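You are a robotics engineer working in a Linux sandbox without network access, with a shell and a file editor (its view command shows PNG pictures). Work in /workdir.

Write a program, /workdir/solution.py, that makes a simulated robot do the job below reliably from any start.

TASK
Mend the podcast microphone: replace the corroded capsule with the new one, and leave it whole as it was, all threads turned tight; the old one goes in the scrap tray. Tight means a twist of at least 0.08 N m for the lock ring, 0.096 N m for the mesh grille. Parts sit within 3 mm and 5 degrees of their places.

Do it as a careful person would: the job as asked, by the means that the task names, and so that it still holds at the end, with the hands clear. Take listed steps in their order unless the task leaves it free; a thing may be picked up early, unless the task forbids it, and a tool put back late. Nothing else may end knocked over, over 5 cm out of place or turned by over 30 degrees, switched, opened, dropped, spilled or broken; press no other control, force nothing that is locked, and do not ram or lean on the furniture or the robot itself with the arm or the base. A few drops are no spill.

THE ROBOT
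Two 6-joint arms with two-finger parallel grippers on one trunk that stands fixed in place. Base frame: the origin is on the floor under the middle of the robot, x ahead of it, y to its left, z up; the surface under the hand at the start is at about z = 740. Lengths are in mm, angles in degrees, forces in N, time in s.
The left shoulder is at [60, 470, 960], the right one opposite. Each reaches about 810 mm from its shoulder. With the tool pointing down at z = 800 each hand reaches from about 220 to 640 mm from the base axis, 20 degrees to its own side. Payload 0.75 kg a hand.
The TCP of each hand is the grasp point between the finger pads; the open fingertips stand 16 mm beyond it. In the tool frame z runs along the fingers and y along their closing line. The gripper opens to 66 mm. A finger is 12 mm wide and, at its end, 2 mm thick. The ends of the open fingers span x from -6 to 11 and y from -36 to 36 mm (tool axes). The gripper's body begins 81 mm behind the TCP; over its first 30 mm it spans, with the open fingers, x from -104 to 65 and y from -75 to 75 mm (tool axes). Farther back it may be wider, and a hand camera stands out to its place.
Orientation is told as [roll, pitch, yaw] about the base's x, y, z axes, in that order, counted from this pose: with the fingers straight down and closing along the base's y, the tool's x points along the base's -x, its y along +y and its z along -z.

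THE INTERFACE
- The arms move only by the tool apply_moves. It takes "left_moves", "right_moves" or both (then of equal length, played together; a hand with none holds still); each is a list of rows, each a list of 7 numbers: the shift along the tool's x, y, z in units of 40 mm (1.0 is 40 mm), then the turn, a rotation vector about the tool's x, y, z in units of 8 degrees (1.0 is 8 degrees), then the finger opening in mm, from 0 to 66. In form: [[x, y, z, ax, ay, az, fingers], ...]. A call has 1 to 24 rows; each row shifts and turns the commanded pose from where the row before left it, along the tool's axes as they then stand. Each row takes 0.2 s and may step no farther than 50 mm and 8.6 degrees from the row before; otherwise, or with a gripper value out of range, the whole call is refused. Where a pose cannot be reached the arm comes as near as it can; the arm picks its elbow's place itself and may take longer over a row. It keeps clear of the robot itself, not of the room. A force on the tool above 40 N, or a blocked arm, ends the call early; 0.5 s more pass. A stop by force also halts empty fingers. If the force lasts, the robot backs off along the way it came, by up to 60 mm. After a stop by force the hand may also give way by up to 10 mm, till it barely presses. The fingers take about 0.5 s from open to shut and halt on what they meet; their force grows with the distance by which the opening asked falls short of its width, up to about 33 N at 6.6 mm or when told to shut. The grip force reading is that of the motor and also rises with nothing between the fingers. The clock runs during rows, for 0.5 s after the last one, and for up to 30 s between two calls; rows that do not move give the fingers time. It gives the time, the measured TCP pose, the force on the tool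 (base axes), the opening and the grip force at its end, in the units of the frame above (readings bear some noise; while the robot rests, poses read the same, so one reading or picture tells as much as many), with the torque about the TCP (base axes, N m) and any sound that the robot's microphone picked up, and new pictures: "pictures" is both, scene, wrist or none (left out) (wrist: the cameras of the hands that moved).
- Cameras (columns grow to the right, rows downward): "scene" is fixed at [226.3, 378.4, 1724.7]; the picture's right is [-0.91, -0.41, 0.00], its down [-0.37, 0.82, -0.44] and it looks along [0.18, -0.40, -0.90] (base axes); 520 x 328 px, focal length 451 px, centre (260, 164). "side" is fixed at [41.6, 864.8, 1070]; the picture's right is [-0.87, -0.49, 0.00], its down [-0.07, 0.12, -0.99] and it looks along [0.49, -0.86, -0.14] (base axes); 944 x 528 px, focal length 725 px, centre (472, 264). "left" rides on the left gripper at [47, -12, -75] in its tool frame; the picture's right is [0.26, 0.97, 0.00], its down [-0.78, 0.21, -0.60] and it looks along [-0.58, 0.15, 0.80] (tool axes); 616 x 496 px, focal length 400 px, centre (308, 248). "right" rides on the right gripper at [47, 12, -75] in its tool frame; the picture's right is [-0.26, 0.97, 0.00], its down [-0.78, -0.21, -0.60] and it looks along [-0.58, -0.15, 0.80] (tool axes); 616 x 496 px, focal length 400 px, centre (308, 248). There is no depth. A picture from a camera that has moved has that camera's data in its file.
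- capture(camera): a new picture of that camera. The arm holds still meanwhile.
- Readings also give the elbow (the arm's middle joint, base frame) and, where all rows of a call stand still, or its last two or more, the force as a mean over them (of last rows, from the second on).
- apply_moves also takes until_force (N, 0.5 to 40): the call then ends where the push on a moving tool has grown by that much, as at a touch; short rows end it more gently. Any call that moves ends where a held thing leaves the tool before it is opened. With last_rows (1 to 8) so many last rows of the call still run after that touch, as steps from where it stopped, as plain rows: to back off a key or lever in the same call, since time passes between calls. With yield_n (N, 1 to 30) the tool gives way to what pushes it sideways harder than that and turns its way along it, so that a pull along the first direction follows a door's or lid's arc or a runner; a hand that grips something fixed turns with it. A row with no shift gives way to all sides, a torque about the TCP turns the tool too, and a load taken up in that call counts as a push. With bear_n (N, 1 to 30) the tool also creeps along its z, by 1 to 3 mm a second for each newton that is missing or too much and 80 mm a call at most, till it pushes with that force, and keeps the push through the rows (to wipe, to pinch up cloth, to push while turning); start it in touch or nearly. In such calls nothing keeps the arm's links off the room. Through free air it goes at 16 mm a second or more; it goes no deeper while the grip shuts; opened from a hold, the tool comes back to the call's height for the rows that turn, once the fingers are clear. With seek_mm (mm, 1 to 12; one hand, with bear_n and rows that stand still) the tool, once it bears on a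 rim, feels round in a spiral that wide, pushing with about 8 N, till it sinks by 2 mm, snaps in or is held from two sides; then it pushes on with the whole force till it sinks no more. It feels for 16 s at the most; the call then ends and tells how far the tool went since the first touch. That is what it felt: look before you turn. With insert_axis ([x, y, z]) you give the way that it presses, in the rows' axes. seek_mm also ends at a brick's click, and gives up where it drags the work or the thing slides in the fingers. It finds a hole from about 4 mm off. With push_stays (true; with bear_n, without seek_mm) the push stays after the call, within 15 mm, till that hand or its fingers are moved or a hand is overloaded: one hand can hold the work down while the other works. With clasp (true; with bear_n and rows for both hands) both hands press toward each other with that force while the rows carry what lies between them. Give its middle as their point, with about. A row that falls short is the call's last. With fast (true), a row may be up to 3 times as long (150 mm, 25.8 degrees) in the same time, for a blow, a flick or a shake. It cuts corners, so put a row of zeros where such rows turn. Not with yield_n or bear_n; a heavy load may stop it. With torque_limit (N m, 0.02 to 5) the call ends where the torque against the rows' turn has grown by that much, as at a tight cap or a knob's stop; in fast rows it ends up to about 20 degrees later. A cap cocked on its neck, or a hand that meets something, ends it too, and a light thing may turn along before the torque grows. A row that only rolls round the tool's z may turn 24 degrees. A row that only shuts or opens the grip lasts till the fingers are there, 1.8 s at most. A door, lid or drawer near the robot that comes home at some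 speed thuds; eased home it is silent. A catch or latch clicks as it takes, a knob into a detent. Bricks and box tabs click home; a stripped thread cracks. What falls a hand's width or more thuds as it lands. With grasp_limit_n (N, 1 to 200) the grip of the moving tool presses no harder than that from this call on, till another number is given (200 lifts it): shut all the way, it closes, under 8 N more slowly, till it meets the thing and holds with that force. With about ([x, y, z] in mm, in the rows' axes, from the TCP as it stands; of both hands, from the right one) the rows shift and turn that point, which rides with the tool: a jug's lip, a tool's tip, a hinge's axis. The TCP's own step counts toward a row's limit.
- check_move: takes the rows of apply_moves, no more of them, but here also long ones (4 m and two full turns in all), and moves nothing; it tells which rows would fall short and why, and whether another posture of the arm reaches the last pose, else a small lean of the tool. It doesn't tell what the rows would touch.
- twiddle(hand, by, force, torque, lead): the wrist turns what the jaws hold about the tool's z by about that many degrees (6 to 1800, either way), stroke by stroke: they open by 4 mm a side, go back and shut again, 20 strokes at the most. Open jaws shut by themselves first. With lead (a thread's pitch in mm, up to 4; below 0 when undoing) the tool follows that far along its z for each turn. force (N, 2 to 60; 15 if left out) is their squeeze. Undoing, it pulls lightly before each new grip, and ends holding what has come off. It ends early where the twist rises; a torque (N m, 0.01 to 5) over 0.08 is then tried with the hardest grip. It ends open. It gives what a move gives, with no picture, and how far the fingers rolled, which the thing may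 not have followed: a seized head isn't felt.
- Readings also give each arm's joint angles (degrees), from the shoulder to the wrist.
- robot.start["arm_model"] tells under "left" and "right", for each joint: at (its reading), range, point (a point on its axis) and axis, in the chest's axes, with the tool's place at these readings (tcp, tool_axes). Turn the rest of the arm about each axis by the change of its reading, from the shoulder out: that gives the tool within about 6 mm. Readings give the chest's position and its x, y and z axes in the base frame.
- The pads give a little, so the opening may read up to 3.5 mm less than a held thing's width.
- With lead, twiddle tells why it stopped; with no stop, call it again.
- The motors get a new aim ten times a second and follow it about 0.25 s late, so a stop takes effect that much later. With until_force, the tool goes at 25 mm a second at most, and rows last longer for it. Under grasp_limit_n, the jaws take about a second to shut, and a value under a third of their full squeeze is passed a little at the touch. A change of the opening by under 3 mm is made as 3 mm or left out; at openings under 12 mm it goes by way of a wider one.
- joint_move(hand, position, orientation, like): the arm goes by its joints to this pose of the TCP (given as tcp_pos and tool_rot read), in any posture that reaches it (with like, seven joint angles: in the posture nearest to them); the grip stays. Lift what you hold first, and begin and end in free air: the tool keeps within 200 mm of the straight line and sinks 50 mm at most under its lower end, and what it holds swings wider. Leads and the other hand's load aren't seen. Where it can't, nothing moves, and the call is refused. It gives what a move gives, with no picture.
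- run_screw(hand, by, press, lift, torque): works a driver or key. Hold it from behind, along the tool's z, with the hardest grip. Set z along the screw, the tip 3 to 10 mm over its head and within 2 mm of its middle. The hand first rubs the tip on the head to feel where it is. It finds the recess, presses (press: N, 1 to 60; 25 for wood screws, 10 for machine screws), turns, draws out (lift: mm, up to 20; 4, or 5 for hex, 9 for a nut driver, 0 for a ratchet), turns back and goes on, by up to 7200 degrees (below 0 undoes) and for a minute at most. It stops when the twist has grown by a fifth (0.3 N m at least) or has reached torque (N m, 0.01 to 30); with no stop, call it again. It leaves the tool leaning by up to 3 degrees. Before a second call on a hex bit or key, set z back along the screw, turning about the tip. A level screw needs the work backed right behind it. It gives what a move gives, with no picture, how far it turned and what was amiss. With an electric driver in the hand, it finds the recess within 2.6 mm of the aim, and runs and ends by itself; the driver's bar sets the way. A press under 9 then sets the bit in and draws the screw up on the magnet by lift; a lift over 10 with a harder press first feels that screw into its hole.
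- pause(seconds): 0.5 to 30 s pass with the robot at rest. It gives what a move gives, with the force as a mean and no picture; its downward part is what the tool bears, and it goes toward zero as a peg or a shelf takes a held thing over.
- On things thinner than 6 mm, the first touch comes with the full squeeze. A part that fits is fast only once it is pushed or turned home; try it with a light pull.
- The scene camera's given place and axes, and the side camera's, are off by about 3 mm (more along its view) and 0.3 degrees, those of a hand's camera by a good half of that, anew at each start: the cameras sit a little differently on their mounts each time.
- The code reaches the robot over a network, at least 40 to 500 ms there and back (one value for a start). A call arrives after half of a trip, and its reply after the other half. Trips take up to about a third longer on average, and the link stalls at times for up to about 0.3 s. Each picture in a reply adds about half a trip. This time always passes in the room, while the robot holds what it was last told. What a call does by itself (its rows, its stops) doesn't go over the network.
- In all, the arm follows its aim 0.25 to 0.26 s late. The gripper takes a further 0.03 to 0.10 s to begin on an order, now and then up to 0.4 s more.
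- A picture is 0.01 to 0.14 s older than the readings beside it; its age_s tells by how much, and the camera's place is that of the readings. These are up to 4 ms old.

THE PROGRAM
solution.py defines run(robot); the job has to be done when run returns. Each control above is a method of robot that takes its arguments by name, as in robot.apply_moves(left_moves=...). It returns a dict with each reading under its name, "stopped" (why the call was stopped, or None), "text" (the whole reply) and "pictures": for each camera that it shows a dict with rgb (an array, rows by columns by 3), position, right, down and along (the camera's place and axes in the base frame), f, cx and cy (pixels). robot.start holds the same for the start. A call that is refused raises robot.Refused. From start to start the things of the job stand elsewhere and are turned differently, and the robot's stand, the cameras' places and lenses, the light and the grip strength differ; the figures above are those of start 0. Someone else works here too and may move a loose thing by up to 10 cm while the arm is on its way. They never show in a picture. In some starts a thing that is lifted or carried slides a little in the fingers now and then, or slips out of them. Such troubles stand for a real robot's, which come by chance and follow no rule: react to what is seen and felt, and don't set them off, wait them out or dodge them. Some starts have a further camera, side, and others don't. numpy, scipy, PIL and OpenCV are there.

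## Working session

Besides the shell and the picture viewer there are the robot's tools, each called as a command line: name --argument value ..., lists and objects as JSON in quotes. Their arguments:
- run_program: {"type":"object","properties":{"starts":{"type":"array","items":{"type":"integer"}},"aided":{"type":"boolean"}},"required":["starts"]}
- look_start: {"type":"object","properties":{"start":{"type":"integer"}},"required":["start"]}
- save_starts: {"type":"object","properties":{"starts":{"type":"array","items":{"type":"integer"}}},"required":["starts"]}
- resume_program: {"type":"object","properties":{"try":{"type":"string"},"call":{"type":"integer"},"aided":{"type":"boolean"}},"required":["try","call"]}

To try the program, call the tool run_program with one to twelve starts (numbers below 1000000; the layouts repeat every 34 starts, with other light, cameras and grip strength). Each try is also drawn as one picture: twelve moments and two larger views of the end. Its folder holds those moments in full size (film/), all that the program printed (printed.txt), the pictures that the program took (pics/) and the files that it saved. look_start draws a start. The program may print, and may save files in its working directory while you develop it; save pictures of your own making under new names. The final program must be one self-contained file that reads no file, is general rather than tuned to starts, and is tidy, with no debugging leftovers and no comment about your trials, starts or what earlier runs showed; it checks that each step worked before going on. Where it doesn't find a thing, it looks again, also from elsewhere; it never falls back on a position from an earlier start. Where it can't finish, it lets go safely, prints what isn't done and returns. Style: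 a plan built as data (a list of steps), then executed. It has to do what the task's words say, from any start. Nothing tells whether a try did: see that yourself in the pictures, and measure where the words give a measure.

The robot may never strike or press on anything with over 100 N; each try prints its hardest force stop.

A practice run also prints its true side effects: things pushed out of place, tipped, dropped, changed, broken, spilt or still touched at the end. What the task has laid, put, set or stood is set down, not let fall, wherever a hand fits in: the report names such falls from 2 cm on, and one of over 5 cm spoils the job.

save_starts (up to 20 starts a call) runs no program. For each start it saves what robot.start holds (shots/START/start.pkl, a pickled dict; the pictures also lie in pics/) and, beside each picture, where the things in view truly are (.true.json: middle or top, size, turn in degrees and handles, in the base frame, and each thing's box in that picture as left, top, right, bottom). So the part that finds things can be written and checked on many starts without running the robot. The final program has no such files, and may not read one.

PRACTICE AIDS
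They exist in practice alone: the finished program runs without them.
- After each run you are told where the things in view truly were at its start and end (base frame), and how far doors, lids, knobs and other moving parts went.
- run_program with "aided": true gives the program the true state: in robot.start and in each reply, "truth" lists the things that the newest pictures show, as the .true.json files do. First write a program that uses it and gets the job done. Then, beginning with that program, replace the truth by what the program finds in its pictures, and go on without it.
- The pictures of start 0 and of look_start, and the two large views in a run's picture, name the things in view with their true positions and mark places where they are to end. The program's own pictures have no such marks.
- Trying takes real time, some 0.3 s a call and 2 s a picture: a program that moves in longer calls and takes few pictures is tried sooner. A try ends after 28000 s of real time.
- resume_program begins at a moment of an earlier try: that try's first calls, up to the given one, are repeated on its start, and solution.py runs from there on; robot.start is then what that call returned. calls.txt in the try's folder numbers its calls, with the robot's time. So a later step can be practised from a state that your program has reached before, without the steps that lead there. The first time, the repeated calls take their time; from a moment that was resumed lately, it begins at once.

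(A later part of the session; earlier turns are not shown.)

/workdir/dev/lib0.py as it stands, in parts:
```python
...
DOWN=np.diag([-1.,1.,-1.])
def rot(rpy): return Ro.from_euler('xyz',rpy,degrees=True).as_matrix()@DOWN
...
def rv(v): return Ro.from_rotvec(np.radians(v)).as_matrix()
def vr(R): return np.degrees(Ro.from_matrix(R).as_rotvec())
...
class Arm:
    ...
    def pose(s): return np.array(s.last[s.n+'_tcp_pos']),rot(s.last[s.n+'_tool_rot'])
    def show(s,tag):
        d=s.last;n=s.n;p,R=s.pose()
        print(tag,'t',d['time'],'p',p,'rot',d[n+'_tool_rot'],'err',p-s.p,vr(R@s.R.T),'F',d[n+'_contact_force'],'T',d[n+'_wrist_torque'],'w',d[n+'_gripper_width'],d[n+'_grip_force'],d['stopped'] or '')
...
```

View /workdir/t.png

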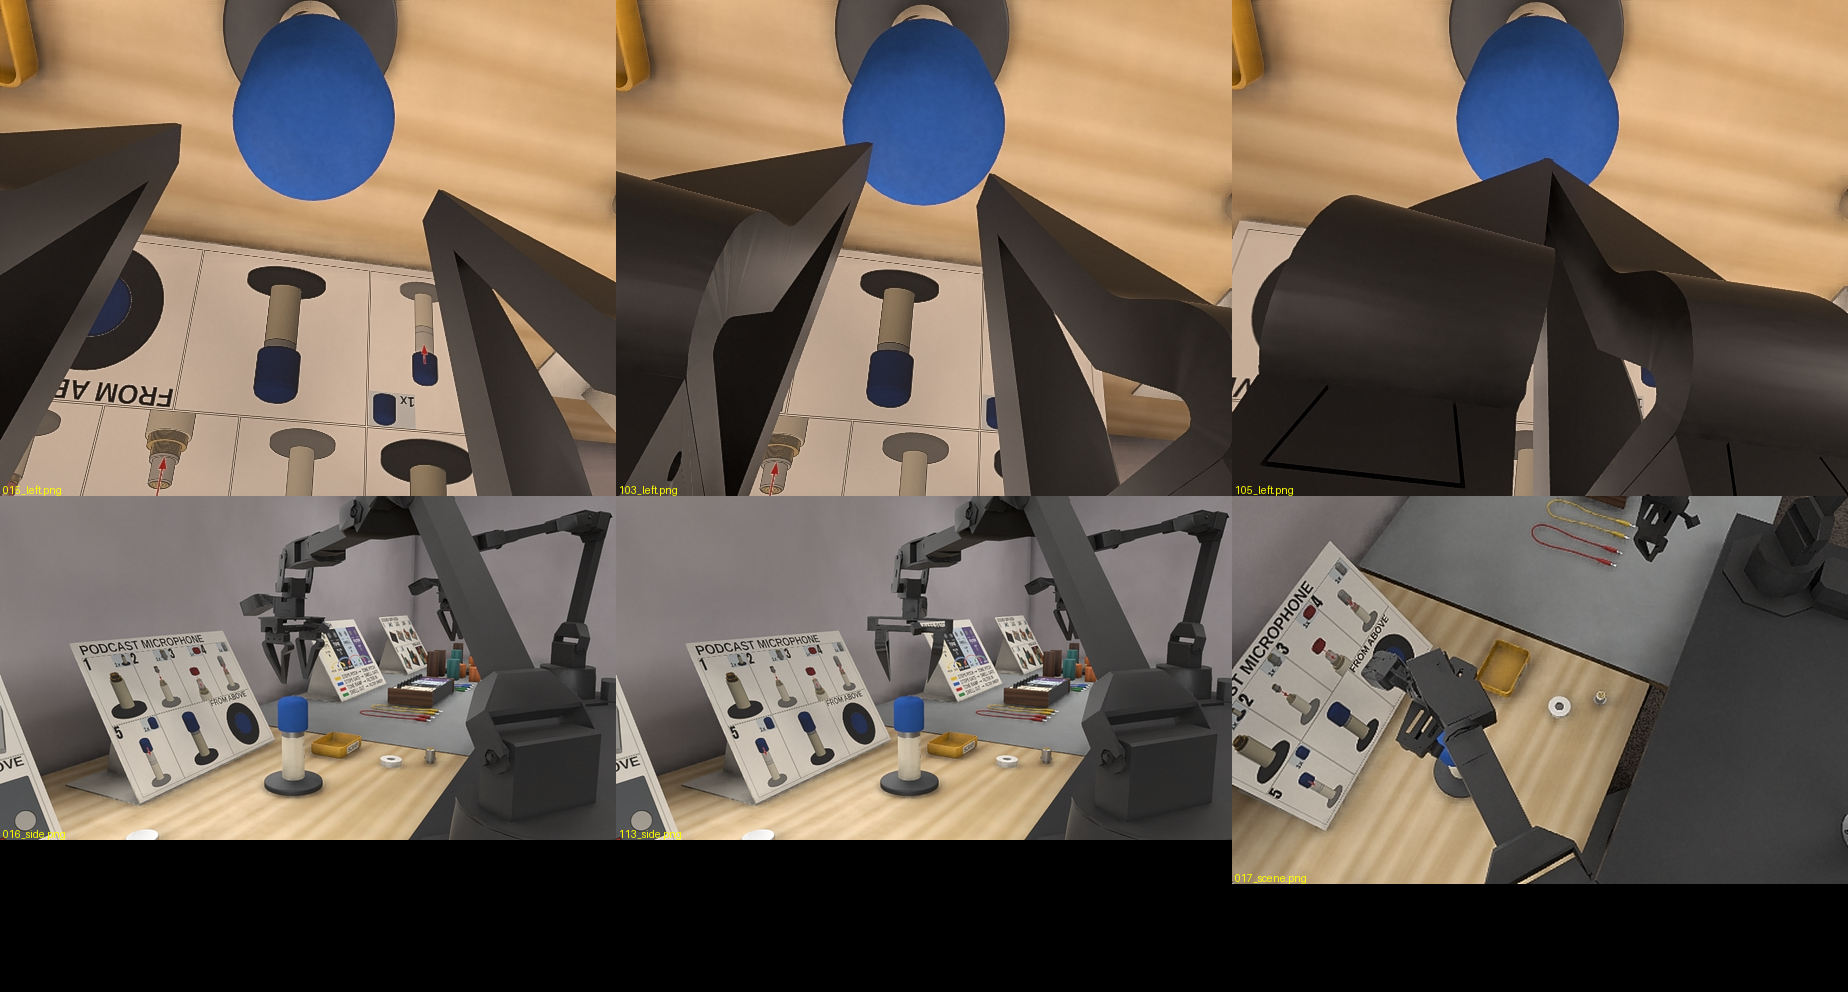

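```bash
cd /workdir; cat >> dev/lib0.py <<'E'
class Chain:
    def __init__(s,start,name):
        m=start['arm_model'][name]; k=[i for i,r in enumerate(m['range']) if r[1]>r[0]]
        s.k=k; o=np.array(start['chest position'])
        s.q0=np.array(m['at'])[k]; s.pt=np.array(m['point'])[k]+o; s.ax=np.array(m['axis'])[k]; s.ax/=np.linalg.norm(s.ax,axis=1)[:,None]
        s.lo,s.hi=np.array(m['range'])[k].T
        s.p=np.array(m['tcp'])+o; s.R=Ro.from_matrix(np.array(m['tool_axes']).T).as_matrix()
    def fk(s,q):
        R=np.eye(3);t=np.zeros(3);A=[];P=[]
        for a,p,d in zip(s.ax,s.pt,q-s.q0):
            A.append(R@a);P.append(R@p+t); E=rv(a*d); t=t+R@(p-E@p); R=R@E
        p=R@s.p+t; A=np.array(A)
        J=np.r_[np.radians(np.cross(A,p-np.array(P))).T,A.T]
        return p,R@s.R,J
    def ik(s,p,R,q):
        q=np.array(q,float)
        for i in range(40):
            a,B,J=s.fk(q); e=np.r_[p-a,vr(R@B.T)]
            if abs(e).max()<1e-3: break
            d=np.linalg.solve(J.T@J+1e-4*np.eye(6),J.T@e); q+=d*min(1,20/abs(d).max())
        return q
E
cat > dev/a1.py <<'E'
exec(open('/workdir/dev/lib0.py').read())
import re
st=pickle.load(open('/workdir/shots/0/start.pkl','rb')); C=Chain(st,'left')
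q=C.q0;prev=None
for l in list(open('/workdir/runs/003_start0/printed.txt'))[27:112]:
    v=[np.array(x.replace(',',' ').split(),float) for x in re.findall(r'\[([^\]]*)\]',l)]
    if len(v)!=6: continue
    p,r,ep,er,F,T=v; R=rot(r); q=C.ik(p,R,q); qc=C.ik(p-ep,rv(-er)@R,q)
    J=C.fk(q)[2]; tau=np.degrees(J[:3]).T@F/1000+J[3:].T@T
    if prev is not None: print(l[:3],'dq',q-prev,'cmd-q',qc-q,'tau',tau[:3])
    prev=q
print(C.fk(q)[2])
E
python3 dev/a1.py
```

```text
go  dq [-34.73  15.37 -35.13  -0.57  20.89 -34.98] cmd-q [-0.17  0.06 -0.44 -0.17 -0.28 -0.28] tau [0.21 1.38 0.38]
zer dq [-0.05 -0.14  0.35  0.11 -0.28  0.03] cmd-q [-0.12  0.2  -0.8  -0.28 -0.   -0.31] tau [0.17 1.46 0.46]
zer dq [ 0.02  0.01 -0.05 -0.08 -0.04 -0.03] cmd-q [-0.15  0.19 -0.75 -0.19  0.04 -0.28] tau [0.18 1.41 0.46]
zer dq [-0.01 -0.03  0.05 -0.   -0.02 -0.01] cmd-q [-0.14  0.23 -0.81 -0.19  0.06 -0.27] tau [0.55 1.33 0.38]
set dq [-0.03  0.61 -0.66 -0.   -0.45 -0.03] cmd-q [-0.25 -0.17 -0.94 -0.38  0.56 -0.51] tau [ 0.04 -1.39 -0.41]
set dq [-0.05  0.18 -0.22  0.06  0.26 -0.01] cmd-q [-0.31 -0.75 -0.84 -0.63  0.81 -0.74] tau [ 0.85 -0.67 -0.19]
set dq [-0.11 -0.52 -0.09 -0.27  0.51 -0.3 ] cmd-q [-0.26 -0.82 -0.63 -0.61  0.52 -0.68] tau [ 0.06 -1.07 -0.22]
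set dq [-0.03 -0.06  0.07 -0.   -0.01 -0.03] cmd-q [-0.17 -0.79 -0.54 -0.58  0.28 -0.57] tau [0.15 0.38 0.22]Traceback (most recent call last):
  File "/workdir/dev/a1.py", line 6, in <module>
    v=[np.array(x.replace(',',' ').split(),float) for x in re.findall(r'\[([^\]]*)\]',l)]
       ~~~~~~~~^^^^^^^^^^^^^^^^^^^^^^^^^^^^^^^^^^
ValueError: could not convert string to float: "'stopped'"
```

```bash
cd /workdir; sed -i 's/^    v=\[np/    if "stopped" in l: continue\n    v=[np/' dev/a1.py; python3 dev/a1.py | tail -82
```

```text
set dq [-0.03 -0.06  0.07 -0.   -0.01 -0.03] cmd-q [-0.17 -0.79 -0.54 -0.58  0.28 -0.57] tau [0.15 0.38 0.22]
s0  dq [ 0.04 -0.13  0.01 -0.11  0.17 -0.04] cmd-q [-0.31 -0.89 -0.02 -0.46 -0.21 -0.63] tau [-0.06  2.33  0.82]
s0  dq [-0.1  -0.49  0.43  0.06 -0.23 -0.06] cmd-q [-0.3  -0.63  0.09 -0.51 -0.31 -0.66] tau [0.71 1.66 0.53]
s0  dq [-0.02 -0.58  0.6  -0.03 -0.39 -0.03] cmd-q [-0.38 -0.27  0.03 -0.48 -0.24 -0.71] tau [0.24 2.12 0.71]
s0  dq [-0.17 -0.47  0.57  0.03 -0.24 -0.14] cmd-q [-0.31 -0.04  0.02 -0.51 -0.33 -0.66] tau [-0.15  1.44  0.44]
s0  dq [-0.08 -0.45  0.82 -0.08 -0.45 -0.14] cmd-q [-0.33  0.17 -0.23 -0.42 -0.21 -0.62] tau [-0.23  1.6   0.52]
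s0  dq [-0.12 -0.13  0.4   0.   -0.26 -0.11] cmd-q [-0.31  0.07 -0.05 -0.42 -0.28 -0.59] tau [-0.25  1.47  0.49]
s0  dq [-0.01 -0.    0.09  0.   -0.08 -0.01] cmd-q [-0.2   0.31 -0.71 -0.43  0.14 -0.49] tau [0.04 0.53 0.23]
s0  dq [-0.02 -0.01  0.02  0.03 -0.15 -0.  ] cmd-q [-0.08  0.55 -1.29 -0.46  0.62 -0.39] tau [ 0.06 -1.16 -0.4 ]
s0  dq [ 0.01  0.34 -0.48 -0.    0.14  0.01] cmd-q [ 0.    0.44 -1.37 -0.46  0.81 -0.31] tau [-0.29 -1.44 -0.5 ]
s0  dq [-0.03  0.72 -0.72 -0.01  0.49 -0.03] cmd-q [ 0.13 -0.05 -1.2  -0.46  0.64 -0.19] tau [-0.15 -1.46 -0.45]
s0  dq [ 0.01  0.41 -0.44 -0.06  0.3  -0.03] cmd-q [ 0.21 -0.24 -1.31 -0.41  0.65 -0.07] tau [-0.06 -0.66 -0.11]
s0  dq [-0.02  0.62 -0.72  0.05  0.32  0.01] cmd-q [ 0.33 -0.64 -1.13 -0.46  0.64  0.01] tau [-0.03 -1.07 -0.22]
s0  dq [ 0.03  0.12 -0.36 -0.    0.24  0.03] cmd-q [ 0.4  -0.54 -1.3  -0.47  0.71  0.07] tau [-0.27 -0.65 -0.05]
s0  dq [ 0.13  0.28 -0.75 -0.08  0.39  0.07] cmd-q [ 0.37 -0.61 -1.07 -0.39  0.63  0.09] tau [-0.61 -1.3  -0.28]
s0  dq [ 0.1   0.24 -0.62 -0.    0.37  0.1 ] cmd-q [ 0.36 -0.64 -0.97 -0.4   0.57  0.08] tau [-0.32 -0.62  0.03]
s0  dq [ 0.07  0.24 -0.59  0.08  0.43  0.13] cmd-q [ 0.4  -0.68 -0.89 -0.48  0.45  0.05] tau [-0.02 -0.99 -0.08]
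s0  dq [ 0.13  0.2  -0.48  0.    0.28  0.13] cmd-q [ 0.37 -0.67 -0.92 -0.49  0.47  0.01] tau [-0.31 -0.74  0.01]
s0  dq [ 0.19  0.07 -0.15  0.    0.08  0.19] cmd-q [ 0.27 -0.54 -1.26 -0.5   0.68 -0.08] tau [-0.31 -0.48  0.13]
s0  dq [ 0.02  0.08 -0.29 -0.09  0.12 -0.04] cmd-q [ 0.15 -0.83 -0.48 -0.4   0.26 -0.14] tau [-0.24  0.8   0.33]
s0  dq [-0.02 -0.08  0.16  0.06  0.13  0.02] cmd-q [ 0.07 -0.95 -0.14 -0.46 -0.17 -0.25] tau [0.13 1.89 0.67]
s0  dq [ 0.04 -0.25  0.08 -0.06 -0.06 -0.  ] cmd-q [-0.06 -0.92  0.29 -0.39 -0.42 -0.34] tau [0.13 1.88 0.61]
s0  dq [-0.04 -0.55  0.67  0.06 -0.4   0.  ] cmd-q [-0.13 -0.57  0.14 -0.45 -0.32 -0.44] tau [-0.07  2.23  0.72]
s0  dq [-0.01 -0.66  0.72 -0.03 -0.42 -0.03] cmd-q [-0.22 -0.13 -0.06 -0.41 -0.21 -0.51] tau [0.4  1.11 0.22]
s0  dq [-0.01 -0.31  0.49  0.03 -0.32  0.01] cmd-q [-0.31 -0.03 -0.02 -0.44 -0.21 -0.61] tau [0.22 1.21 0.28]
s1  dq [-0.07  0.05 -0.04  0.   -0.01 -0.07] cmd-q [-0.37  0.08 -0.37 -0.44  0.03 -0.68] tau [0.39 0.87 0.17]
s1  dq [-0.22 -0.05  0.08 -0.08 -0.11 -0.27] cmd-q [-0.29  0.29 -0.84 -0.36  0.37 -0.54] tau [ 0.1  -0.97 -0.31]
s1  dq [-0.11  0.04 -0.08  0.    0.03 -0.11] cmd-q [-0.31  0.41 -1.15 -0.36  0.56 -0.57] tau [ 0.51 -0.66 -0.12]
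s1  dq [-0.09  0.69 -0.74  0.05  0.27 -0.05] cmd-q [-0.36 -0.13 -0.8  -0.41  0.52 -0.65] tau [-0.04 -0.73 -0.11]
s1  dq [-0.2   0.28 -0.28 -0.06  0.28 -0.24] cmd-q [-0.29 -0.26 -0.89 -0.35  0.46 -0.55] tau [ 1.02 -0.76 -0.1 ]
s1  dq [-0.07  0.18 -0.24  0.08  0.15 -0.01] cmd-q [-0.36 -0.28 -1.02 -0.43  0.53 -0.67] tau [ 0.52 -0.81 -0.05]
s1  dq [-0.06  0.01 -0.02  0.    0.01 -0.06] cmd-q [-0.16 -0.44 -0.63 -0.43  0.3  -0.47] tau [ 0.   -0.49 -0.02]
s1  dq [-0.    0.08 -0.11 -0.    0.03 -0.  ] cmd-q [-0.02 -0.67 -0.14 -0.44  0.05 -0.33] tau [-0.17  0.54  0.31]
s1  dq [-0.   -0.02  0.02 -0.    0.   -0.  ] cmd-q [ 0.12 -0.81  0.22 -0.44 -0.18 -0.19] tau [-0.02  1.18  0.39]
s1  dq [ 0.   -0.26  0.27  0.   -0.02  0.  ] cmd-q [ 0.25 -0.71  0.34 -0.44 -0.39 -0.06] tau [-0.53  2.3   0.77]
s1  dq [ 0.03 -0.6   0.65 -0.05 -0.27 -0.  ] cmd-q [ 0.35 -0.27  0.08 -0.39 -0.35  0.08] tau [-0.7   1.43  0.4 ]
s1  dq [ 0.1  -0.26  0.3  -0.05 -0.25  0.06] cmd-q [ 0.38 -0.17  0.17 -0.33 -0.33  0.15] tau [-0.1   1.82  0.52]
s1  dq [ 0.18 -0.19  0.46 -0.   -0.27  0.18] cmd-q [ 0.34 -0.14  0.11 -0.33 -0.29  0.1 ] tau [0.02 1.86 0.54]
s1  dq [ 0.13 -0.23  0.42 -0.   -0.19  0.13] cmd-q [ 0.34 -0.08  0.09 -0.33 -0.33  0.11] tau [-0.09  1.65  0.49]
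s1  dq [ 0.17 -0.32  0.76 -0.   -0.43  0.17] cmd-q [ 0.3   0.08 -0.26 -0.33 -0.14  0.07] tau [-0.12  1.51  0.47]
s1  dq [ 0.1  -0.07  0.25 -0.   -0.18  0.1 ] cmd-q [ 0.34 -0.02 -0.1  -0.33 -0.2   0.11] tau [-0.03  1.77  0.55]
s1  dq [ 0.11 -0.1   0.3  -0.   -0.19  0.11] cmd-q [ 0.36 -0.1   0.02 -0.33 -0.25  0.13] tau [-0.62  1.9   0.61]
s1  dq [ 0.18 -0.3   0.74 -0.   -0.44  0.18] cmd-q [ 0.31  0.03 -0.29 -0.33 -0.05  0.08] tau [-0.05  1.57  0.5 ]
s1  dq [-0.    0.01 -0.03  0.03 -0.12  0.02] cmd-q [ 0.18  0.19 -0.68 -0.36  0.32 -0.07] tau [-0.36 -0.25 -0.04]
s1  dq [ 0.01  0.1  -0.08 -0.   -0.02  0.01] cmd-q [ 0.04  0.26 -1.02 -0.36  0.58 -0.21] tau [-0.09 -1.   -0.31]
s1  dq [-0.03  0.49 -0.57  0.05  0.3   0.01] cmd-q [-0.06 -0.05 -0.87 -0.41  0.52 -0.34] tau [ 0.22 -1.3  -0.4 ]
s1  dq [ 0.03  0.53 -0.51 -0.05  0.26 -0.01] cmd-q [-0.22 -0.42 -0.76 -0.36  0.49 -0.47] tau [ 0.18 -0.93 -0.22]
s1  dq [-0.01  0.28 -0.25  0.06  0.19  0.03] cmd-q [-0.34 -0.53 -0.91 -0.41  0.54 -0.63] tau [ 0.26 -1.06 -0.24]
s1  dq [-0.15  0.5  -0.73 -0.03  0.37 -0.17] cmd-q [-0.32 -0.87 -0.58 -0.38  0.4  -0.59] tau [-0.1  -0.94 -0.12]
s2  dq [-0.08 -0.07  0.13  0.05  0.17 -0.04] cmd-q [-0.25 -1.06 -0.45 -0.44  0.25 -0.55] tau [0.36 0.88 0.38]
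s2  dq [-0.    0.   -0.06 -0.03  0.2  -0.02] cmd-q [-0.24 -1.34 -0.13 -0.41  0.06 -0.53] tau [-0.23  1.23  0.51]
s2  dq [ 0.02 -0.29  0.3  -0.06  0.27 -0.02] cmd-q [-0.26 -1.33 -0.16 -0.35 -0.19 -0.51] tau [0.12 2.18 0.8 ]
s2  dq [-0.04 -0.04 -0.03 -0.    0.07 -0.04] cmd-q [-0.23 -1.56  0.13 -0.35 -0.26 -0.47] tau [0.33 2.35 0.88]
s2  dq [-0.01 -0.48  0.51  0.03 -0.17  0.01] cmd-q [-0.21 -1.36 -0.11 -0.38 -0.07 -0.48] tau [0.11 2.47 0.95]
s2  dq [-0.02 -0.61  0.63  0.03 -0.16 -0.  ] cmd-q [-0.19 -1.02 -0.47 -0.41  0.09 -0.48] tau [0.4  2.06 0.74]
s2  dq [-0.01 -0.07  0.1   0.03 -0.16  0.01] cmd-q [-0.18 -0.67 -0.84 -0.44  0.25 -0.48] tau [-0.1   0.32  0.23]
s2  dq [ 0.03  0.03 -0.1  -0.11 -0.37 -0.04] cmd-q [-0.21 -0.43 -1.01 -0.33  0.61 -0.45] tau [ 0.12 -1.22 -0.33]
s2  dq [-0.01  0.16 -0.17 -0.    0.01 -0.01] cmd-q [-0.2  -0.31 -1.1  -0.33  0.59 -0.44] tau [ 0.62 -1.04 -0.26]
s2  dq [-0.    0.43 -0.49 -0.    0.06 -0.  ] cmd-q [-0.2  -0.47 -0.88 -0.33  0.52 -0.43] tau [-0.47 -0.61 -0.06]
s2  dq [-0.01  0.22 -0.26 -0.    0.04 -0.01] cmd-q [-0.19 -0.42 -0.88 -0.33  0.47 -0.42] tau [ 0.57 -1.09 -0.26]
s2  dq [-0.03  0.58 -0.58  0.08  0.08  0.03] cmd-q [-0.16 -0.72 -0.55 -0.41  0.38 -0.45] tau [ 0.3  -0.4  -0.08]
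s2  dq [ 0.01  0.1  -0.18 -0.05 -0.14 -0.03] cmd-q [-0.17 -0.55 -0.63 -0.36  0.5  -0.42] tau [-0.02 -0.99 -0.2 ]
s2  dq [-0.03  0.28 -0.26  0.08  0.06  0.13] cmd-q [-0.14 -0.57 -0.62 -0.44  0.42 -0.55] tau [ 0.11 -0.84 -0.1 ]
s2  dq [ 0.01 -0.03  0.07 -0.08 -0.12 -0.04] cmd-q [-0.15 -0.27 -0.94 -0.36  0.52 -0.5 ] tau [-0.05 -1.   -0.2 ]
s2  dq [-0.    0.07 -0.13  0.03 -0.09  0.02] cmd-q [-0.15 -0.08 -1.06 -0.38  0.59 -0.52] tau [ 0.36 -1.33 -0.37]
s2  dq [-0.01  0.23 -0.24 -0.08 -0.07 -0.06] cmd-q [-0.14 -0.04 -1.06 -0.3   0.64 -0.46] tau [ 0.21 -1.15 -0.27]
s2  dq [-0.03  0.13 -0.17  0.11 -0.01  0.04] cmd-q [-0.11  0.1  -1.13 -0.41  0.63 -0.5 ] tau [ 0.02 -0.56 -0.06]
s2  dq [ 0.03  0.06 -0.1  -0.11  0.1  -0.04] cmd-q [-0.15 -0.23 -0.79 -0.3   0.56 -0.46] tau [-0.27 -1.08 -0.25]
s2  dq [-0.03  0.03 -0.06  0.08  0.12  0.03] cmd-q [-0.12 -0.52 -0.49 -0.38  0.47 -0.49] tau [-0.04 -0.18 -0.05]
s2  dq [ 0.03 -0.03  0.08 -0.06  0.23 -0.01] cmd-q [-0.14 -0.76 -0.32 -0.33  0.25 -0.47] tau [0.17 0.27 0.09]
s2  dq [-0.04 -0.   -0.07  0.05  0.3  -0.  ] cmd-q [-0.1  -1.02 -0.   -0.38 -0.02 -0.47] tau [-0.05  1.13  0.4 ]
s2  dq [ 0.01 -0.03  0.03 -0.03  0.15 -0.01] cmd-q [-0.11 -1.26  0.22 -0.35 -0.15 -0.46] tau [0.03 1.95 0.73]
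s2  dq [-0.03 -0.25  0.3   0.05  0.16  0.01] cmd-q [-0.08 -1.28  0.18 -0.41 -0.3  -0.46] tau [0.35 2.58 0.95]
go  dq [ 0.03 -0.08  0.12  0.2  -0.02  0.17] cmd-q [-0.11 -1.2   0.05 -0.6  -0.28 -0.63] tau [0.68 1.26 0.52]
go  dq [-0.04 -0.05  0.03 -0.2   0.01 -0.18] cmd-q [-0.07 -1.14  0.03 -0.41 -0.29 -0.46] tau [-0.29  1.97  0.69]
go  dq [ 0.03 -0.13  0.13 -0.19 -0.02 -0.1 ] cmd-q [-0.11 -1.01 -0.1  -0.21 -0.27 -0.35] tau [-0.01  1.93  0.71]
[[-5.42 -0.14  0.11 -1.49 -2.8  -0.  ]
 [-7.3   0.1  -0.08 -2.01  2.07  0.  ]
 [-0.   -9.09 -3.76 -0.01  0.03  0.  ]
 [ 0.    0.6   0.6  -0.58  0.59  0.  ]
 [ 0.    0.8   0.8   0.43  0.8  -0.01]
 [-1.    0.   -0.   -0.69  0.    1.  ]]
```

```bash
cd /workdir; sed -i 's/\[27:112\]/[29:112]/; s/q=C.ik(p,R,q);/q=C.ik(p,R,[36.8,36.1,57.3,0,86.5,36]);/' dev/a1.py; python3 dev/a1.py | sed -n '1,45p;82,90p'
```

```text
zer dq [ 0.02 -0.04  0.05 -0.06 -0.09  0.03] cmd-q [-0.15 -0.55  0.75 -0.14 -0.72 -0.14] tau [0.18 1.41 3.39]
zer dq [-0.01  0.02 -0.05 -0.    0.03 -0.01] cmd-q [-0.14 -0.57  0.81 -0.14 -0.76 -0.13] tau [0.55 1.33 3.28]
set dq [-0.03 -0.04  0.66 -0.   -1.12 -0.03] cmd-q [-0.25 -1.09  0.94 -0.28 -0.38 -0.23] tau [ 0.04 -1.39 -3.27]
set dq [-0.05 -0.04  0.22  0.04  0.04 -0.05] cmd-q [-0.31 -1.58  0.84 -0.46 -0.04 -0.28] tau [ 0.85 -0.67 -3.74]
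set dq [-0.11 -0.61  0.09 -0.2   0.42 -0.1 ] cmd-q [-0.26 -1.44  0.63 -0.44 -0.11 -0.23] tau [ 0.06 -1.07 -4.1 ]
set dq [-0.03  0.01 -0.07 -0.    0.06 -0.03] cmd-q [-0.17 -1.33  0.54 -0.42 -0.27 -0.15] tau [ 0.15  0.38 -1.28]
s0  dq [ 0.04 -0.11 -0.01 -0.08  0.19  0.04] cmd-q [-0.31 -0.91  0.02 -0.33 -0.23 -0.29] tau [-0.06  2.33  2.67]
s0  dq [-0.1  -0.06 -0.43  0.04  0.21 -0.11] cmd-q [-0.3  -0.54 -0.09 -0.37 -0.22 -0.28] tau [0.71 1.66 2.93]
s0  dq [-0.02  0.02 -0.6  -0.02  0.23 -0.02] cmd-q [-0.38 -0.24 -0.03 -0.35 -0.21 -0.37] tau [0.24 2.12 3.76]
s0  dq [-0.17  0.1  -0.57  0.02  0.33 -0.17] cmd-q [-0.31 -0.02 -0.02 -0.37 -0.3  -0.3 ] tau [-0.15  1.44  4.03]
s0  dq [-0.08  0.36 -0.82 -0.06  0.38 -0.08] cmd-q [-0.33 -0.05  0.23 -0.31 -0.44 -0.32] tau [-0.23  1.6   3.77]
s0  dq [-0.12  0.26 -0.4   0.    0.14 -0.12] cmd-q [-0.31  0.02  0.05 -0.31 -0.33 -0.3 ] tau [-0.25  1.47  3.81]
s0  dq [-0.01  0.08 -0.09  0.    0.01 -0.01] cmd-q [-0.2  -0.39  0.71 -0.31 -0.58 -0.19] tau [0.04 0.53 1.79]
s0  dq [-0.02  0.01 -0.02  0.02 -0.13 -0.02] cmd-q [-0.08 -0.73  1.29 -0.34 -0.69 -0.06] tau [ 0.06 -1.16 -1.64]
s0  dq [ 0.01 -0.13  0.48 -0.   -0.35  0.02] cmd-q [ 0.   -0.91  1.37 -0.34 -0.58  0.02] tau [-0.29 -1.44 -2.75]
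s0  dq [-0.03  0.01  0.72 -0.01 -0.23 -0.03] cmd-q [ 0.13 -1.25  1.2  -0.34 -0.58  0.14] tau [-0.15 -1.46 -3.29]
s0  dq [ 0.01 -0.02  0.44 -0.04 -0.14  0.02] cmd-q [ 0.21 -1.54  1.31 -0.29 -0.67  0.23] tau [-0.06 -0.66 -3.56]
s0  dq [-0.02 -0.09  0.72  0.04 -0.41 -0.02] cmd-q [ 0.33 -1.75  1.13 -0.33 -0.5   0.35] tau [-0.03 -1.07 -4.31]
s0  dq [ 0.03 -0.24  0.36  0.   -0.12  0.03] cmd-q [ 0.4  -1.82  1.3  -0.34 -0.6   0.42] tau [-0.27 -0.65 -3.91]
s0  dq [ 0.13 -0.47  0.75 -0.06 -0.37  0.14] cmd-q [ 0.37 -1.66  1.07 -0.28 -0.45  0.39] tau [-0.61 -1.3  -4.25]
s0  dq [ 0.1  -0.36  0.62  0.   -0.25  0.1 ] cmd-q [ 0.36 -1.6   0.97 -0.28 -0.41  0.38] tau [-0.32 -0.62 -3.87]
s0  dq [ 0.07 -0.34  0.59  0.06 -0.17  0.06] cmd-q [ 0.4  -1.56  0.89 -0.34 -0.45  0.42] tau [-0.02 -0.99 -3.7 ]
s0  dq [ 0.13 -0.28  0.48  0.   -0.2   0.13] cmd-q [ 0.37 -1.57  0.92 -0.34 -0.46  0.39] tau [-0.31 -0.74 -4.06]
s0  dq [ 0.19 -0.08  0.15  0.   -0.08  0.19] cmd-q [ 0.27 -1.79  1.26 -0.35 -0.59  0.3 ] tau [-0.31 -0.48 -3.62]
s0  dq [ 0.02 -0.2   0.29 -0.06 -0.17  0.03] cmd-q [ 0.15 -1.3   0.48 -0.28 -0.22  0.17] tau [-0.24  0.8  -0.64]
s0  dq [-0.02  0.08 -0.16  0.04  0.3  -0.03] cmd-q [ 0.07 -1.09  0.14 -0.32 -0.31  0.1 ] tau [0.13 1.89 1.75]
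s0  dq [ 0.04 -0.16 -0.08 -0.04  0.03  0.04] cmd-q [-0.06 -0.63 -0.29 -0.28 -0.12 -0.05] tau [0.13 1.88 2.62]
s0  dq [-0.04  0.11 -0.67  0.04  0.28 -0.04] cmd-q [-0.13 -0.44 -0.14 -0.32 -0.19 -0.11] tau [-0.07  2.23  3.33]
s0  dq [-0.01  0.05 -0.72 -0.02  0.31 -0.01] cmd-q [-0.22 -0.19  0.06 -0.3  -0.28 -0.2 ] tau [0.4  1.11 3.46]
s0  dq [-0.01  0.17 -0.49  0.02  0.18 -0.01] cmd-q [-0.31 -0.06  0.02 -0.32 -0.23 -0.29] tau [0.22 1.21 3.58]
s1  dq [-0.07  0.01  0.04  0.   -0.05 -0.07] cmd-q [-0.37 -0.29  0.37 -0.31 -0.35 -0.35] tau [0.39 0.87 2.56]
s1  dq [-0.22  0.02 -0.08 -0.06 -0.02 -0.21] cmd-q [-0.29 -0.54  0.84 -0.26 -0.48 -0.27] tau [ 0.1  -0.97 -0.81]
s1  dq [-0.11 -0.03  0.08  0.   -0.04 -0.11] cmd-q [-0.31 -0.73  1.15 -0.25 -0.6  -0.29] tau [ 0.51 -0.66 -1.68]
s1  dq [-0.09 -0.04  0.74  0.04 -0.48 -0.09] cmd-q [-0.36 -0.91  0.8  -0.29 -0.29 -0.34] tau [-0.04 -0.73 -2.57]
s1  dq [-0.2   0.    0.28 -0.04 -0.01 -0.2 ] cmd-q [-0.29 -1.13  0.89 -0.25 -0.44 -0.27] tau [ 1.02 -0.76 -3.02]
s1  dq [-0.07 -0.06  0.24  0.06 -0.1  -0.08] cmd-q [-0.36 -1.29  1.02 -0.31 -0.5  -0.33] tau [ 0.52 -0.81 -3.28]
s1  dq [-0.06 -0.01  0.02  0.   -0.01 -0.06] cmd-q [-0.16 -1.06  0.63 -0.31 -0.33 -0.13] tau [ 0.   -0.49 -2.28]
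s1  dq [-0.   -0.03  0.11  0.   -0.08 -0.  ] cmd-q [-0.02 -0.81  0.14 -0.31 -0.09  0.  ] tau [-0.17  0.54 -0.91]
s1  dq [ 0.   -0.   -0.02  0.    0.02 -0.  ] cmd-q [ 0.12 -0.59 -0.22 -0.31  0.05  0.14] tau [-0.02  1.18  0.97]
s1  dq [ 0.    0.01 -0.27  0.    0.26  0.  ] cmd-q [ 0.25 -0.38 -0.34 -0.31 -0.05  0.27] tau [-0.53  2.3   3.24]
s1  dq [ 0.03  0.04 -0.65 -0.04  0.38  0.03] cmd-q [ 0.35 -0.2  -0.08 -0.28 -0.27  0.36] tau [-0.7   1.43  3.38]
s1  dq [ 0.1   0.03 -0.3  -0.04  0.05  0.1 ] cmd-q [ 0.38  0.   -0.17 -0.24 -0.15  0.39] tau [-0.1   1.82  3.87]
s1  dq [ 0.18  0.27 -0.46 -0.    0.2   0.18] cmd-q [ 0.34 -0.03 -0.11 -0.24 -0.18  0.35] tau [0.02 1.86 3.89]
s1  dq [ 0.13  0.19 -0.42 -0.    0.23  0.13] cmd-q [ 0.34  0.01 -0.09 -0.24 -0.24  0.35] tau [-0.09  1.65  4.03]
s1  dq [ 0.17  0.42 -0.76 -0.    0.33  0.17] cmd-q [ 0.3  -0.18  0.26 -0.24 -0.4   0.31] tau [-0.12  1.51  3.73]
[[-5.42 -0.14 -3.07 -2.08 -2.8  -0.  ]
 [-7.3   0.1   2.28 -2.79  2.08  0.  ]
 [-0.   -9.09 -5.2  -0.02  0.03  0.  ]
 [ 0.    0.6   0.6  -0.8   0.6   0.  ]
 [ 0.    0.8   0.8   0.6   0.8  -0.01]
 [-1.    0.    0.    0.06  0.    1.  ]]
```

```bash
cd /workdir; cat >> dev/lib0.py <<'E'
W=np.array([.35,.82,-.6,.3,.2,.35])
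class Arm2(Arm):
    def __init__(s,robot,name):
        super().__init__(robot,name); s.C=Chain(robot.start,name)
    def q(s): return s.C.ik(*s.pose(),np.array(s.last[s.n+'_joint angles'])[s.C.k])
    def path(s,poses,step=30,turn=7,tag='',**kw):
        rows=[]
        for p,R in poses:
            rows+=s.rows(p,R,step,turn); s.p,s.R=np.array(p,float),R
        for i in range(0,len(rows),24):
            s.last=s.r.apply_moves(**{s.n+'_moves':rows[i:i+24]},**kw)
            if s.last['stopped']: break
        if tag: s.show(tag)
    def dith(s,p,R,amps=(1.3,-1.2,1.1,-1,.9,-.8,.7,-.6,0),hold=2,tag=''):
        J=s.C.fk(s.C.ik(p,R,s.q()))[2]; d=J@W; out=[(p,R)]
        for a in amps: out+=[(p+a*d[:3],rv(a*d[3:])@R)]*hold
        s.path(out,tag=tag)
    def fine(s,p,R,n=2,tag='fine',**kw):
        for i in range(n):
            q,Q=s.pose(); s.dith(s.p+p-q,R@Q.T@s.R,**kw); q,Q=s.pose()
            if tag: print(tag,i,'miss',q-p,vr(Q@R.T),'F',s.last[s.n+'_contact_force'],s.last[s.n+'_wrist_torque'])
E
cat > dev/e2.py <<'E'
def run(robot):
    L=Arm2(robot,'left');Rr=Arm2(robot,'right')
    print(robot.check_move(left_moves=[[0,0,0,0,0,0,66]]))
    print(robot.check_move(left_moves=[[-20,0,0,0,0,0,66]])['text'])
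    for A,P in ((Rr,[300,-300,950]),(L,[300,300,950]),(L,[450,130,940])):
        P=np.array(P,float)
        A.last=robot.joint_move(hand=A.n,position=list(P),orientation=[0,0,0]); A.p,A.R=P,DOWN; A.show('jm')
        J=A.C.fk(A.q())[2]; d=J@W
        for a in (3,-3,3,-3):
            A.path([(P+a*d[:3],rv(a*d[3:])@DOWN)],step=4); q=A.q(); print(a,A.C.ik(A.p,A.R,q)-q,A.last[A.n+'_contact_force'],A.last[A.n+'_wrist_torque'])
        A.dith(P,DOWN); q=A.q(); print('mid',A.C.ik(A.p,A.R,q)-q)
    rng=np.random.default_rng(0)
    for kw in (dict(),dict(hold=1),dict(hold=1,amps=(1.8,-1.7,1.6,-1.5,1.4,-1.3,1.2,-1.1,1,-.9,.8,-.7,.5,0))):
        print(kw)
        for i in range(5): L.fine(P+rng.uniform(-4,4,3),rv(rng.uniform(-1,1,3))@DOWN,1,**kw)
E
cat dev/lib0.py dev/e2.py > solution.py
```

```text
(no output)
```

run_program --starts '[0,6]' --aided true

```text
start 0: the program ran to its end; ended at 97 s after 35 calls; force stops 0; side effects: none; picture: runs/004_start0/film.png
truly, at the start (base frame, mm): podcast microphone middle [479.0, 156.0, 796.0], turned -60.0 degrees; new capsule middle [294.0, -88.0, 755.0], turned -145.0 degrees; foam windscreen middle [479.0, 156.0, 876.0], turned -60.0 degrees; mesh grille middle [479.0, 156.0, 864.0], turned -60.0 degrees; scrap tray top [502.0, -70.0, 744.0], turned -90.0 degrees; capsule holder middle [362.0, -40.0, 746.0], turned 90.0 degrees; scrap tray middle [502.0, -70.0, 753.0], turned -90.0 degrees; red plug middle [408.0, -425.0, 745.0], turned 90.0 degrees; black keycap middle [362.0, 456.0, 745.0], turned -84.0 degrees
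truly, at the end (base frame, mm): podcast microphone middle [479.0, 156.0, 796.0], turned -60.0 degrees; new capsule middle [294.0, -88.0, 755.0], turned -145.0 degrees; foam windscreen middle [479.0, 156.0, 876.0], turned -60.0 degrees; mesh grille middle [479.0, 156.0, 864.0], turned -60.0 degrees; scrap tray top [502.0, -70.0, 744.0], turned -90.0 degrees; red plug middle [408.0, -425.0, 745.0], turned 90.0 degrees; capsule holder middle [362.0, -40.0, 746.0], turned 90.0 degrees; scrap tray middle [502.0, -70.0, 753.0], turned -90.0 degrees; red plug middle [408.0, -465.0, 745.0], turned 90.0 degrees; leaflet middle [754.0, 153.0, 873.0], turned -88.0 degrees; red patch lead middle [524.0, -445.0, 742.0]; orange keycap middle [422.0, 456.0, 745.0], turned -99.0 degrees; jog wheel middle [542.0, 450.0, 748.0], turned 90.0 degrees; black keycap middle [362.0, 456.0, 745.0], turned -84.0 degrees; blue keycap middle [422.0, 508.0, 745.0], turned -84.0 degrees; green keycap middle [482.0, 508.0, 745.0], turned -90.0 degrees
.04 -0.85 -0.22  0.08 -0.21 -0.06]
jm t 15.2 p [298.7 299.3 944.9] rot [0.8, 0.9, 0.0] err [-1.3 -0.7 -5.1] [ 0.8   0.9  -0.01] F [5.5, -5.7, -0.1] T [0.07, 0.08, 0.11] w 66.0 0.1 
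3 [ 0.37 -0.22 -1.09 -0.03  0.2   0.57] [-5.1, 3.5, -2.3] [0.02, -0.12, -0.12]
-3 [-0.14 -1.09  0.17 -0.32 -0.19  0.12] [6.0, -5.6, 0.8] [-0.12, 0.04, 0.07]
3 [ 0.26 -0.16 -0.96  0.12  0.04  0.49] [-5.0, 5.6, -2.2] [0.02, -0.07, -0.09]
-3 [-0.23 -1.01  0.04 -0.23 -0.2  -0.01] [5.6, -5.3, 1.5] [-0.01, 0.1, 0.13]
mid [-0.21 -0.6  -0.47 -0.01 -0.15 -0.  ]
jm t 28.7 p [448.1 134.5 929.4] rot [1.0, 1.1, -0.2] err [ -1.9   4.5 -10.6] [ 1.    1.1  -0.21] F [-10.5, 9.6, -2.2] T [-0.05, -0.12, -0.12] w 66.0 0.1 
3 [ 0.35 -0.35 -1.28 -0.03  0.2   0.31] [-10.4, 8.7, -2.0] [0.0, -0.09, -0.09]
-3 [-0.34 -2.35  0.39 -0.18 -0.54 -0.55] [11.9, -9.8, -0.2] [-0.03, 0.05, 0.09]
3 [ 0.22 -0.35 -1.43  0.25  0.37  0.15] [-9.7, 9.7, -1.7] [0.0, -0.05, -0.12]
-3 [-0.4  -2.14  0.21 -0.05 -0.41 -0.63] [11.0, -10.9, 1.5] [-0.02, 0.1, 0.12]
mid [ 0.   -1.18 -0.85  0.06  0.12  0.01]
{}
fine 0 miss [ 1.3  -1.06  0.97] [-0.14 -0.14 -0.12] F [5.2, -5.3, 0.6] [0.05, 0.18, -0.02]
fine 0 miss [-0.45 -1.24  0.45] [ 0.03 -0.04  0.19] F [2.1, -0.8, -0.1] [0.02, -0.1, -0.03]
fine 0 miss [-1.16  0.73 -2.54] [ 0.05  0.27 -0.08] F [7.2, -5.8, 0.3] [0.04, 0.15, -0.02]
fine 0 miss [ 0.8  -0.68  2.07] [-0.15 -0.24  0.11] F [6.0, -5.5, 0.4] [0.06, 0.11, 0.05]
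fine 0 miss [1.48 0.83 0.22] [ 0.04  0.03 -0.2 ] F [8.1, -7.0, 2.0] [0.11, 0.02, -0.01]
{'hold': 1}
fine 0 miss [-1.21  0.29 -3.78] [0.26 0.35 0.18] F [4.4, -4.3, -0.8] [-0.05, 0.0, 0.0]
fine 0 miss [-0.29 -2.02  1.13] [-0.12 -0.14 -0.24] F [10.0, -9.1, 1.1] [0.03, 0.09, 0.07]
fine 0 miss [0.55 2.8  5.37] [-0.48 -0.46  0.15] F [1.6, -1.4, 1.0] [0.16, 0.02, 0.0]
fine 0 miss [-2.17 -1.06 -2.9 ] [ 0.53  0.24 -0.12] F [1.8, -1.4, -0.6] [-0.03, 0.16, -0.01]
fine 0 miss [1.31 1.6  1.1 ] [-0.1   0.14  0.3 ] F [-3.4, 2.1, -1.7] [0.09, -0.03, 0.0]
{'hold': 1, 'amps': (1.8, -1.7, 1.6, -1.5, 1.4, -1.3, 1.2, -1.1, 1, -0.9, 0.8, -0.7, 0.5, 0)}
fine 0 miss [ 0.66 -1.39  1.37] [-0.26 -0.2  -0.15] F [0.6, -1.5, 0.4] [0.03, -0.06, -0.05]
fine 0 miss [-0.8  -1.04 -3.02] [0.09 0.04 0.05] F [1.4, -2.2, 0.4] [0.07, 0.03, 0.06]
fine 0 miss [ 0.08 -1.04  0.3 ] [-0.05 -0.14 -0.29] F [3.7, -3.0, -0.1] [-0.05, 0.09, 0.04]
fine 0 miss [0.41 0.82 1.94] [0.   0.14 0.03] F [0.8, -1.4, 0.5] [-0.01, -0.07, 0.05]
fine 0 miss [ 0.28  0.62 -5.29] [0.24 0.28 0.05] F [4.0, -3.5, -2.0] [-0.1, -0.04, 0.03]

start 6: the program ran to its end; ended at 103 s after 35 calls; force stops 0; side effects: none; picture: runs/004_start6/film.png
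truly, at the start (base frame, mm): podcast microphone middle [322.0, 33.0, 796.0], turned -113.0 degrees; new capsule middle [450.0, -19.0, 755.0], turned 128.0 degrees; foam windscreen middle [322.0, 33.0, 876.0], turned -113.0 degrees; mesh grille middle [322.0, 33.0, 864.0], turned -113.0 degrees; scrap tray top [462.0, -134.0, 744.0], turned 121.0 degrees; capsule holder middle [362.0, -140.0, 746.0], turned 90.0 degrees; scrap tray middle [462.0, -134.0, 753.0], turned 121.0 degrees; black keycap middle [362.0, 356.0, 745.0], turned -84.0 degrees; orange keycap middle [422.0, 356.0, 745.0], turned -99.0 degrees; leaflet middle [651.0, 43.0, 873.0], turned -87.0 degrees; purple keycap middle [362.0, 408.0, 745.0], turned -92.0 degrees; blue keycap middle [422.0, 408.0, 745.0], turned -84.0 degrees; jog wheel middle [542.0, 350.0, 748.0], turned 90.0 degrees; green keycap middle [482.0, 408.0, 745.0], turned -90.0 degrees
truly, at the end (base frame, mm): podcast microphone middle [322.0, 33.0, 796.0], turned -113.0 degrees; new capsule middle [450.0, -19.0, 755.0], turned 128.0 degrees; foam windscreen middle [322.0, 33.0, 876.0], turned -113.0 degrees; mesh grille middle [322.0, 33.0, 864.0], turned -113.0 degrees; scrap tray top [462.0, -134.0, 744.0], turned 121.0 degrees; leaflet middle [651.0, 43.0, 873.0], turned -87.0 degrees; capsule holder middle [362.0, -140.0, 746.0], turned 90.0 degrees; orange keycap middle [422.0, 356.0, 745.0], turned -99.0 degrees; jog wheel middle [542.0, 350.0, 748.0], turned 90.0 degrees; scrap tray middle [462.0, -134.0, 753.0], turned 121.0 degrees; black keycap middle [362.0, 356.0, 745.0], turned -84.0 degrees; blue keycap middle [422.0, 408.0, 745.0], turned -84.0 degrees; green keycap middle [482.0, 408.0, 745.0], turned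 -90.0 degrees; purple keycap middle [362.0, 408.0, 745.0], turned -92.0 degrees; white keycap middle [422.0, 460.0, 745.0], turned -99.0 degrees; yellow keycap middle [482.0, 460.0, 745.0], turned -92.0 degrees
.14]
mid [-0.18 -0.51 -0.5  -0.06  0.07 -0.25]
jm t 16.6 p [298.2 299.5 944.3] rot [0.6, 0.9, -0.2] err [-1.8 -0.5 -5.7] [ 0.6  0.9 -0.2] F [4.7, -4.9, 0.0] T [0.1, 0.02, 0.05] w 65.9 0.1 
3 [ 0.31 -0.11 -1.02  0.24  0.21  0.3 ] [-4.6, 4.7, -2.3] [0.0, -0.1, -0.1]
-3 [-0.29 -1.16  0.04  0.04 -0.22 -0.57] [4.1, -4.5, -0.6] [-0.07, 0.06, 0.14]
3 [ 0.28 -0.17 -0.96  0.25  0.07 -0.03] [-5.5, 3.4, -1.3] [-0.01, -0.14, -0.01]
-3 [-0.07 -0.88 -0.15 -0.11 -0.34  0.11] [4.3, -5.1, 0.4] [0.11, 0.08, 0.1]
mid [ 0.07 -0.56 -0.51 -0.12  0.05  0.02]
jm t 31.1 p [447.7 134.8 930.2] rot [0.8, 1.1, 0.0] err [-2.3  4.8 -9.8] [ 0.8   1.1  -0.01] F [-9.0, 7.8, -1.4] T [-0.11, -0.03, -0.09] w 65.9 0.0 
3 [ 0.32 -0.49 -1.1   0.25  0.33  0.25] [-8.0, 8.5, -1.4] [-0.01, -0.1, -0.05]
-3 [-0.26 -2.17  0.12 -0.18 -0.45 -0.46] [9.6, -9.5, 0.7] [-0.04, 0.1, 0.12]
3 [ 0.39 -0.24 -1.48  0.04  0.37  0.35] [-8.8, 9.0, -2.1] [-0.06, -0.12, -0.07]
-3 [-0.33 -1.98 -0.36 -0.19 -0.02 -0.45] [10.7, -9.0, 0.0] [0.02, 0.13, 0.11]
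mid [ 0.02 -1.25 -0.53 -0.1   0.   -0.16]
{}
fine 0 miss [-0.4   0.44 -0.43] [ 0.36 -0.03 -0.32] F [-4.8, 3.8, -2.2] [-0.03, -0.11, -0.02]
fine 0 miss [ 0.45 -1.44 -1.25] [-0.27 -0.04  0.29] F [5.1, -4.9, 1.3] [0.12, 0.02, 0.04]
fine 0 miss [-0.96  2.13  1.16] [ 0.25  0.17 -0.08] F [-4.5, 4.3, -2.7] [-0.01, -0.1, 0.05]
fine 0 miss [ 0.2  -0.98  0.57] [-0.15 -0.14 -0.09] F [0.4, 0.6, 0.1] [0.01, 0.12, 0.02]
fine 0 miss [ 2.48  0.23 -1.98] [-0.16 -0.17 -0.1 ] F [8.2, -7.5, 1.4] [0.01, 0.09, -0.07]
{'hold': 1}
fine 0 miss [-0.21 -1.21 -1.28] [0.06 0.35 0.08] F [8.1, -6.9, 1.1] [0.08, 0.0, 0.02]
fine 0 miss [-2.29  0.18 -1.37] [0.29 0.36 0.06] F [0.5, -0.8, -3.3] [-0.01, -0.07, 0.08]
fine 0 miss [0.75 1.2  5.57] [-0.28 -0.55 -0.15] F [-0.4, 1.6, 0.0] [0.1, 0.05, 0.08]
fine 0 miss [-0.37 -2.56 -4.1 ] [0.13 0.05 0.28] F [7.4, -7.7, 1.9] [0.08, 0.07, 0.08]
fine 0 miss [1.11 3.9  2.9 ] [ 0.1  -0.07 -0.2 ] F [-4.3, 4.2, -1.3] [-0.03, -0.1, -0.09]
{'hold': 1, 'amps': (1.8, -1.7, 1.6, -1.5, 1.4, -1.3, 1.2, -1.1, 1, -0.9, 0.8, -0.7, 0.5, 0)}
fine 0 miss [-0.84 -1.89 -3.13] [-0.36  0.    0.05] F [8.5, -7.7, 1.2] [0.07, 0.04, 0.0]
fine 0 miss [-1.3   0.26  2.48] [0.28 0.34 0.15] F [-2.6, 1.1, -1.8] [-0.02, -0.13, 0.03]
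fine 0 miss [ 0.98 -0.54 -0.2 ] [-0.05 -0.44 -0.09] F [2.3, -1.4, 0.2] [-0.02, 0.03, 0.04]
fine 0 miss [-0.49  0.32  1.84] [ 0.1   0.14 -0.27] F [-3.8, 2.2, -1.6] [0.0, 0.02, 0.02]
fine 0 miss [-0.22  1.22 -4.99] [0.23 0.58 0.25] F [-0.8, 1.3, -1.6] [0.01, 0.07, -0.03]
```

```bash
cd /workdir; head -c 1500 runs/004_start0/printed.txt; cat > dev/e3.py <<'E'
def run(robot):
    L=Arm2(robot,'left');Rr=Arm2(robot,'right'); log=[]
    for A,P in ((Rr,[300,-300,950]),(L,[450,130,960])):
        P=np.array(P,float)
        A.last=robot.joint_move(hand=A.n,position=list(P),orientation=[0,0,0]); A.p,A.R=P,DOWN
    q0=L.C.ik(P,DOWN,L.q())
    W=np.array([.33,.9,-.7,.15,.35,.35])
    def cmd(qs):
        L.path([L.C.fk(q)[:2] for q in qs]); log.append((qs,L.q(),L.last['time'],L.last['left_contact_force'],L.last['left_wrist_torque'],L.last['left_joint angles']))
    for a in np.r_[np.arange(0,3,.25),np.arange(3,-3,-.25),np.arange(-3,3,.5),np.arange(3,-3,-1),-3,-3,-3,3,3,3,0,0,0]:
        cmd([q0+a*W])
    for a in (1.6,-1.5,1.4,-1.3,1.2,-1.1,1,-.9,.8,-.7,.6,-.5,0):
        cmd([q0+a*W])
    pickle.dump((q0,W,log),open('log.pkl','wb'))
E
cat dev/lib0.py dev/e3.py > solution.py
```

```text
{'stopped': None, 'text': 'every row is in reach', 'every row is in reach': '', 'truth': [{'name': 'podcast microphone', 'centre': [479.0, 156.0, 796.0], 'size': [108.0, 108.0, 113.0], 'yaw': -60.0, 'tilt': 0, 'foot_top_z': [740.0, 853.0]}, {'name': 'new capsule', 'centre': [294.0, -88.0, 755.0], 'size': [25.0, 25.0, 31.0], 'yaw': -145.0, 'tilt': 0, 'foot_top_z': [740.0, 771.0]}, {'name': 'foam windscreen', 'centre': [479.0, 156.0, 876.0], 'size': [55.0, 55.0, 58.0], 'yaw': -60.0, 'tilt': 0, 'foot_top_z': [847.0, 905.0]}, {'name': 'mesh grille', 'centre': [479.0, 156.0, 864.0], 'size': [41.0, 41.0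, 58.0], 'yaw': -60.0, 'tilt': 0, 'foot_top_z': [835.0, 893.0]}, {'name': 'scrap tray', 'top': [502.0, -70.0, 744.0], 'size': [104.0, 74.0], 'yaw': -90.0}, {'name': 'capsule holder', 'centre': [362.0, -40.0, 746.0], 'size': [44.0, 44.0, 12.0], 'yaw': 90.0, 'tilt': 0, 'foot_top_z': [740.0, 752.0]}, {'name': 'scrap tray', 'centre': [502.0, -70.0, 753.0], 'size': [110.0, 80.0, 26.0], 'yaw': -90.0, 'tilt': 0, 'foot_top_z': [740.0, 766.0]}, {'name': 'red plug', 'centre': [408.0, -425.0, 745.0], 'size': [10.0, 10.0, 50.0], 'yaw': 90.0, 'tilt': 90, 'foot_top_z': [740.0, 750.0]}, {'name': 'black keycap', 'centre': [362.0, 456.0, 745.0], 'size': [18.0, 18.0, 11.0], 'yaw': -84.0, 'tilt': 0, 'foot_top_z': [740.0, 751.0]}], 'pictures': {}}
left hand would fall short: row 1 (row 1: the arm is stretched; short by 622.0 mm and 0.0 degrees; no clear posture reaches the last pose from here)
jm t 2.2 
```

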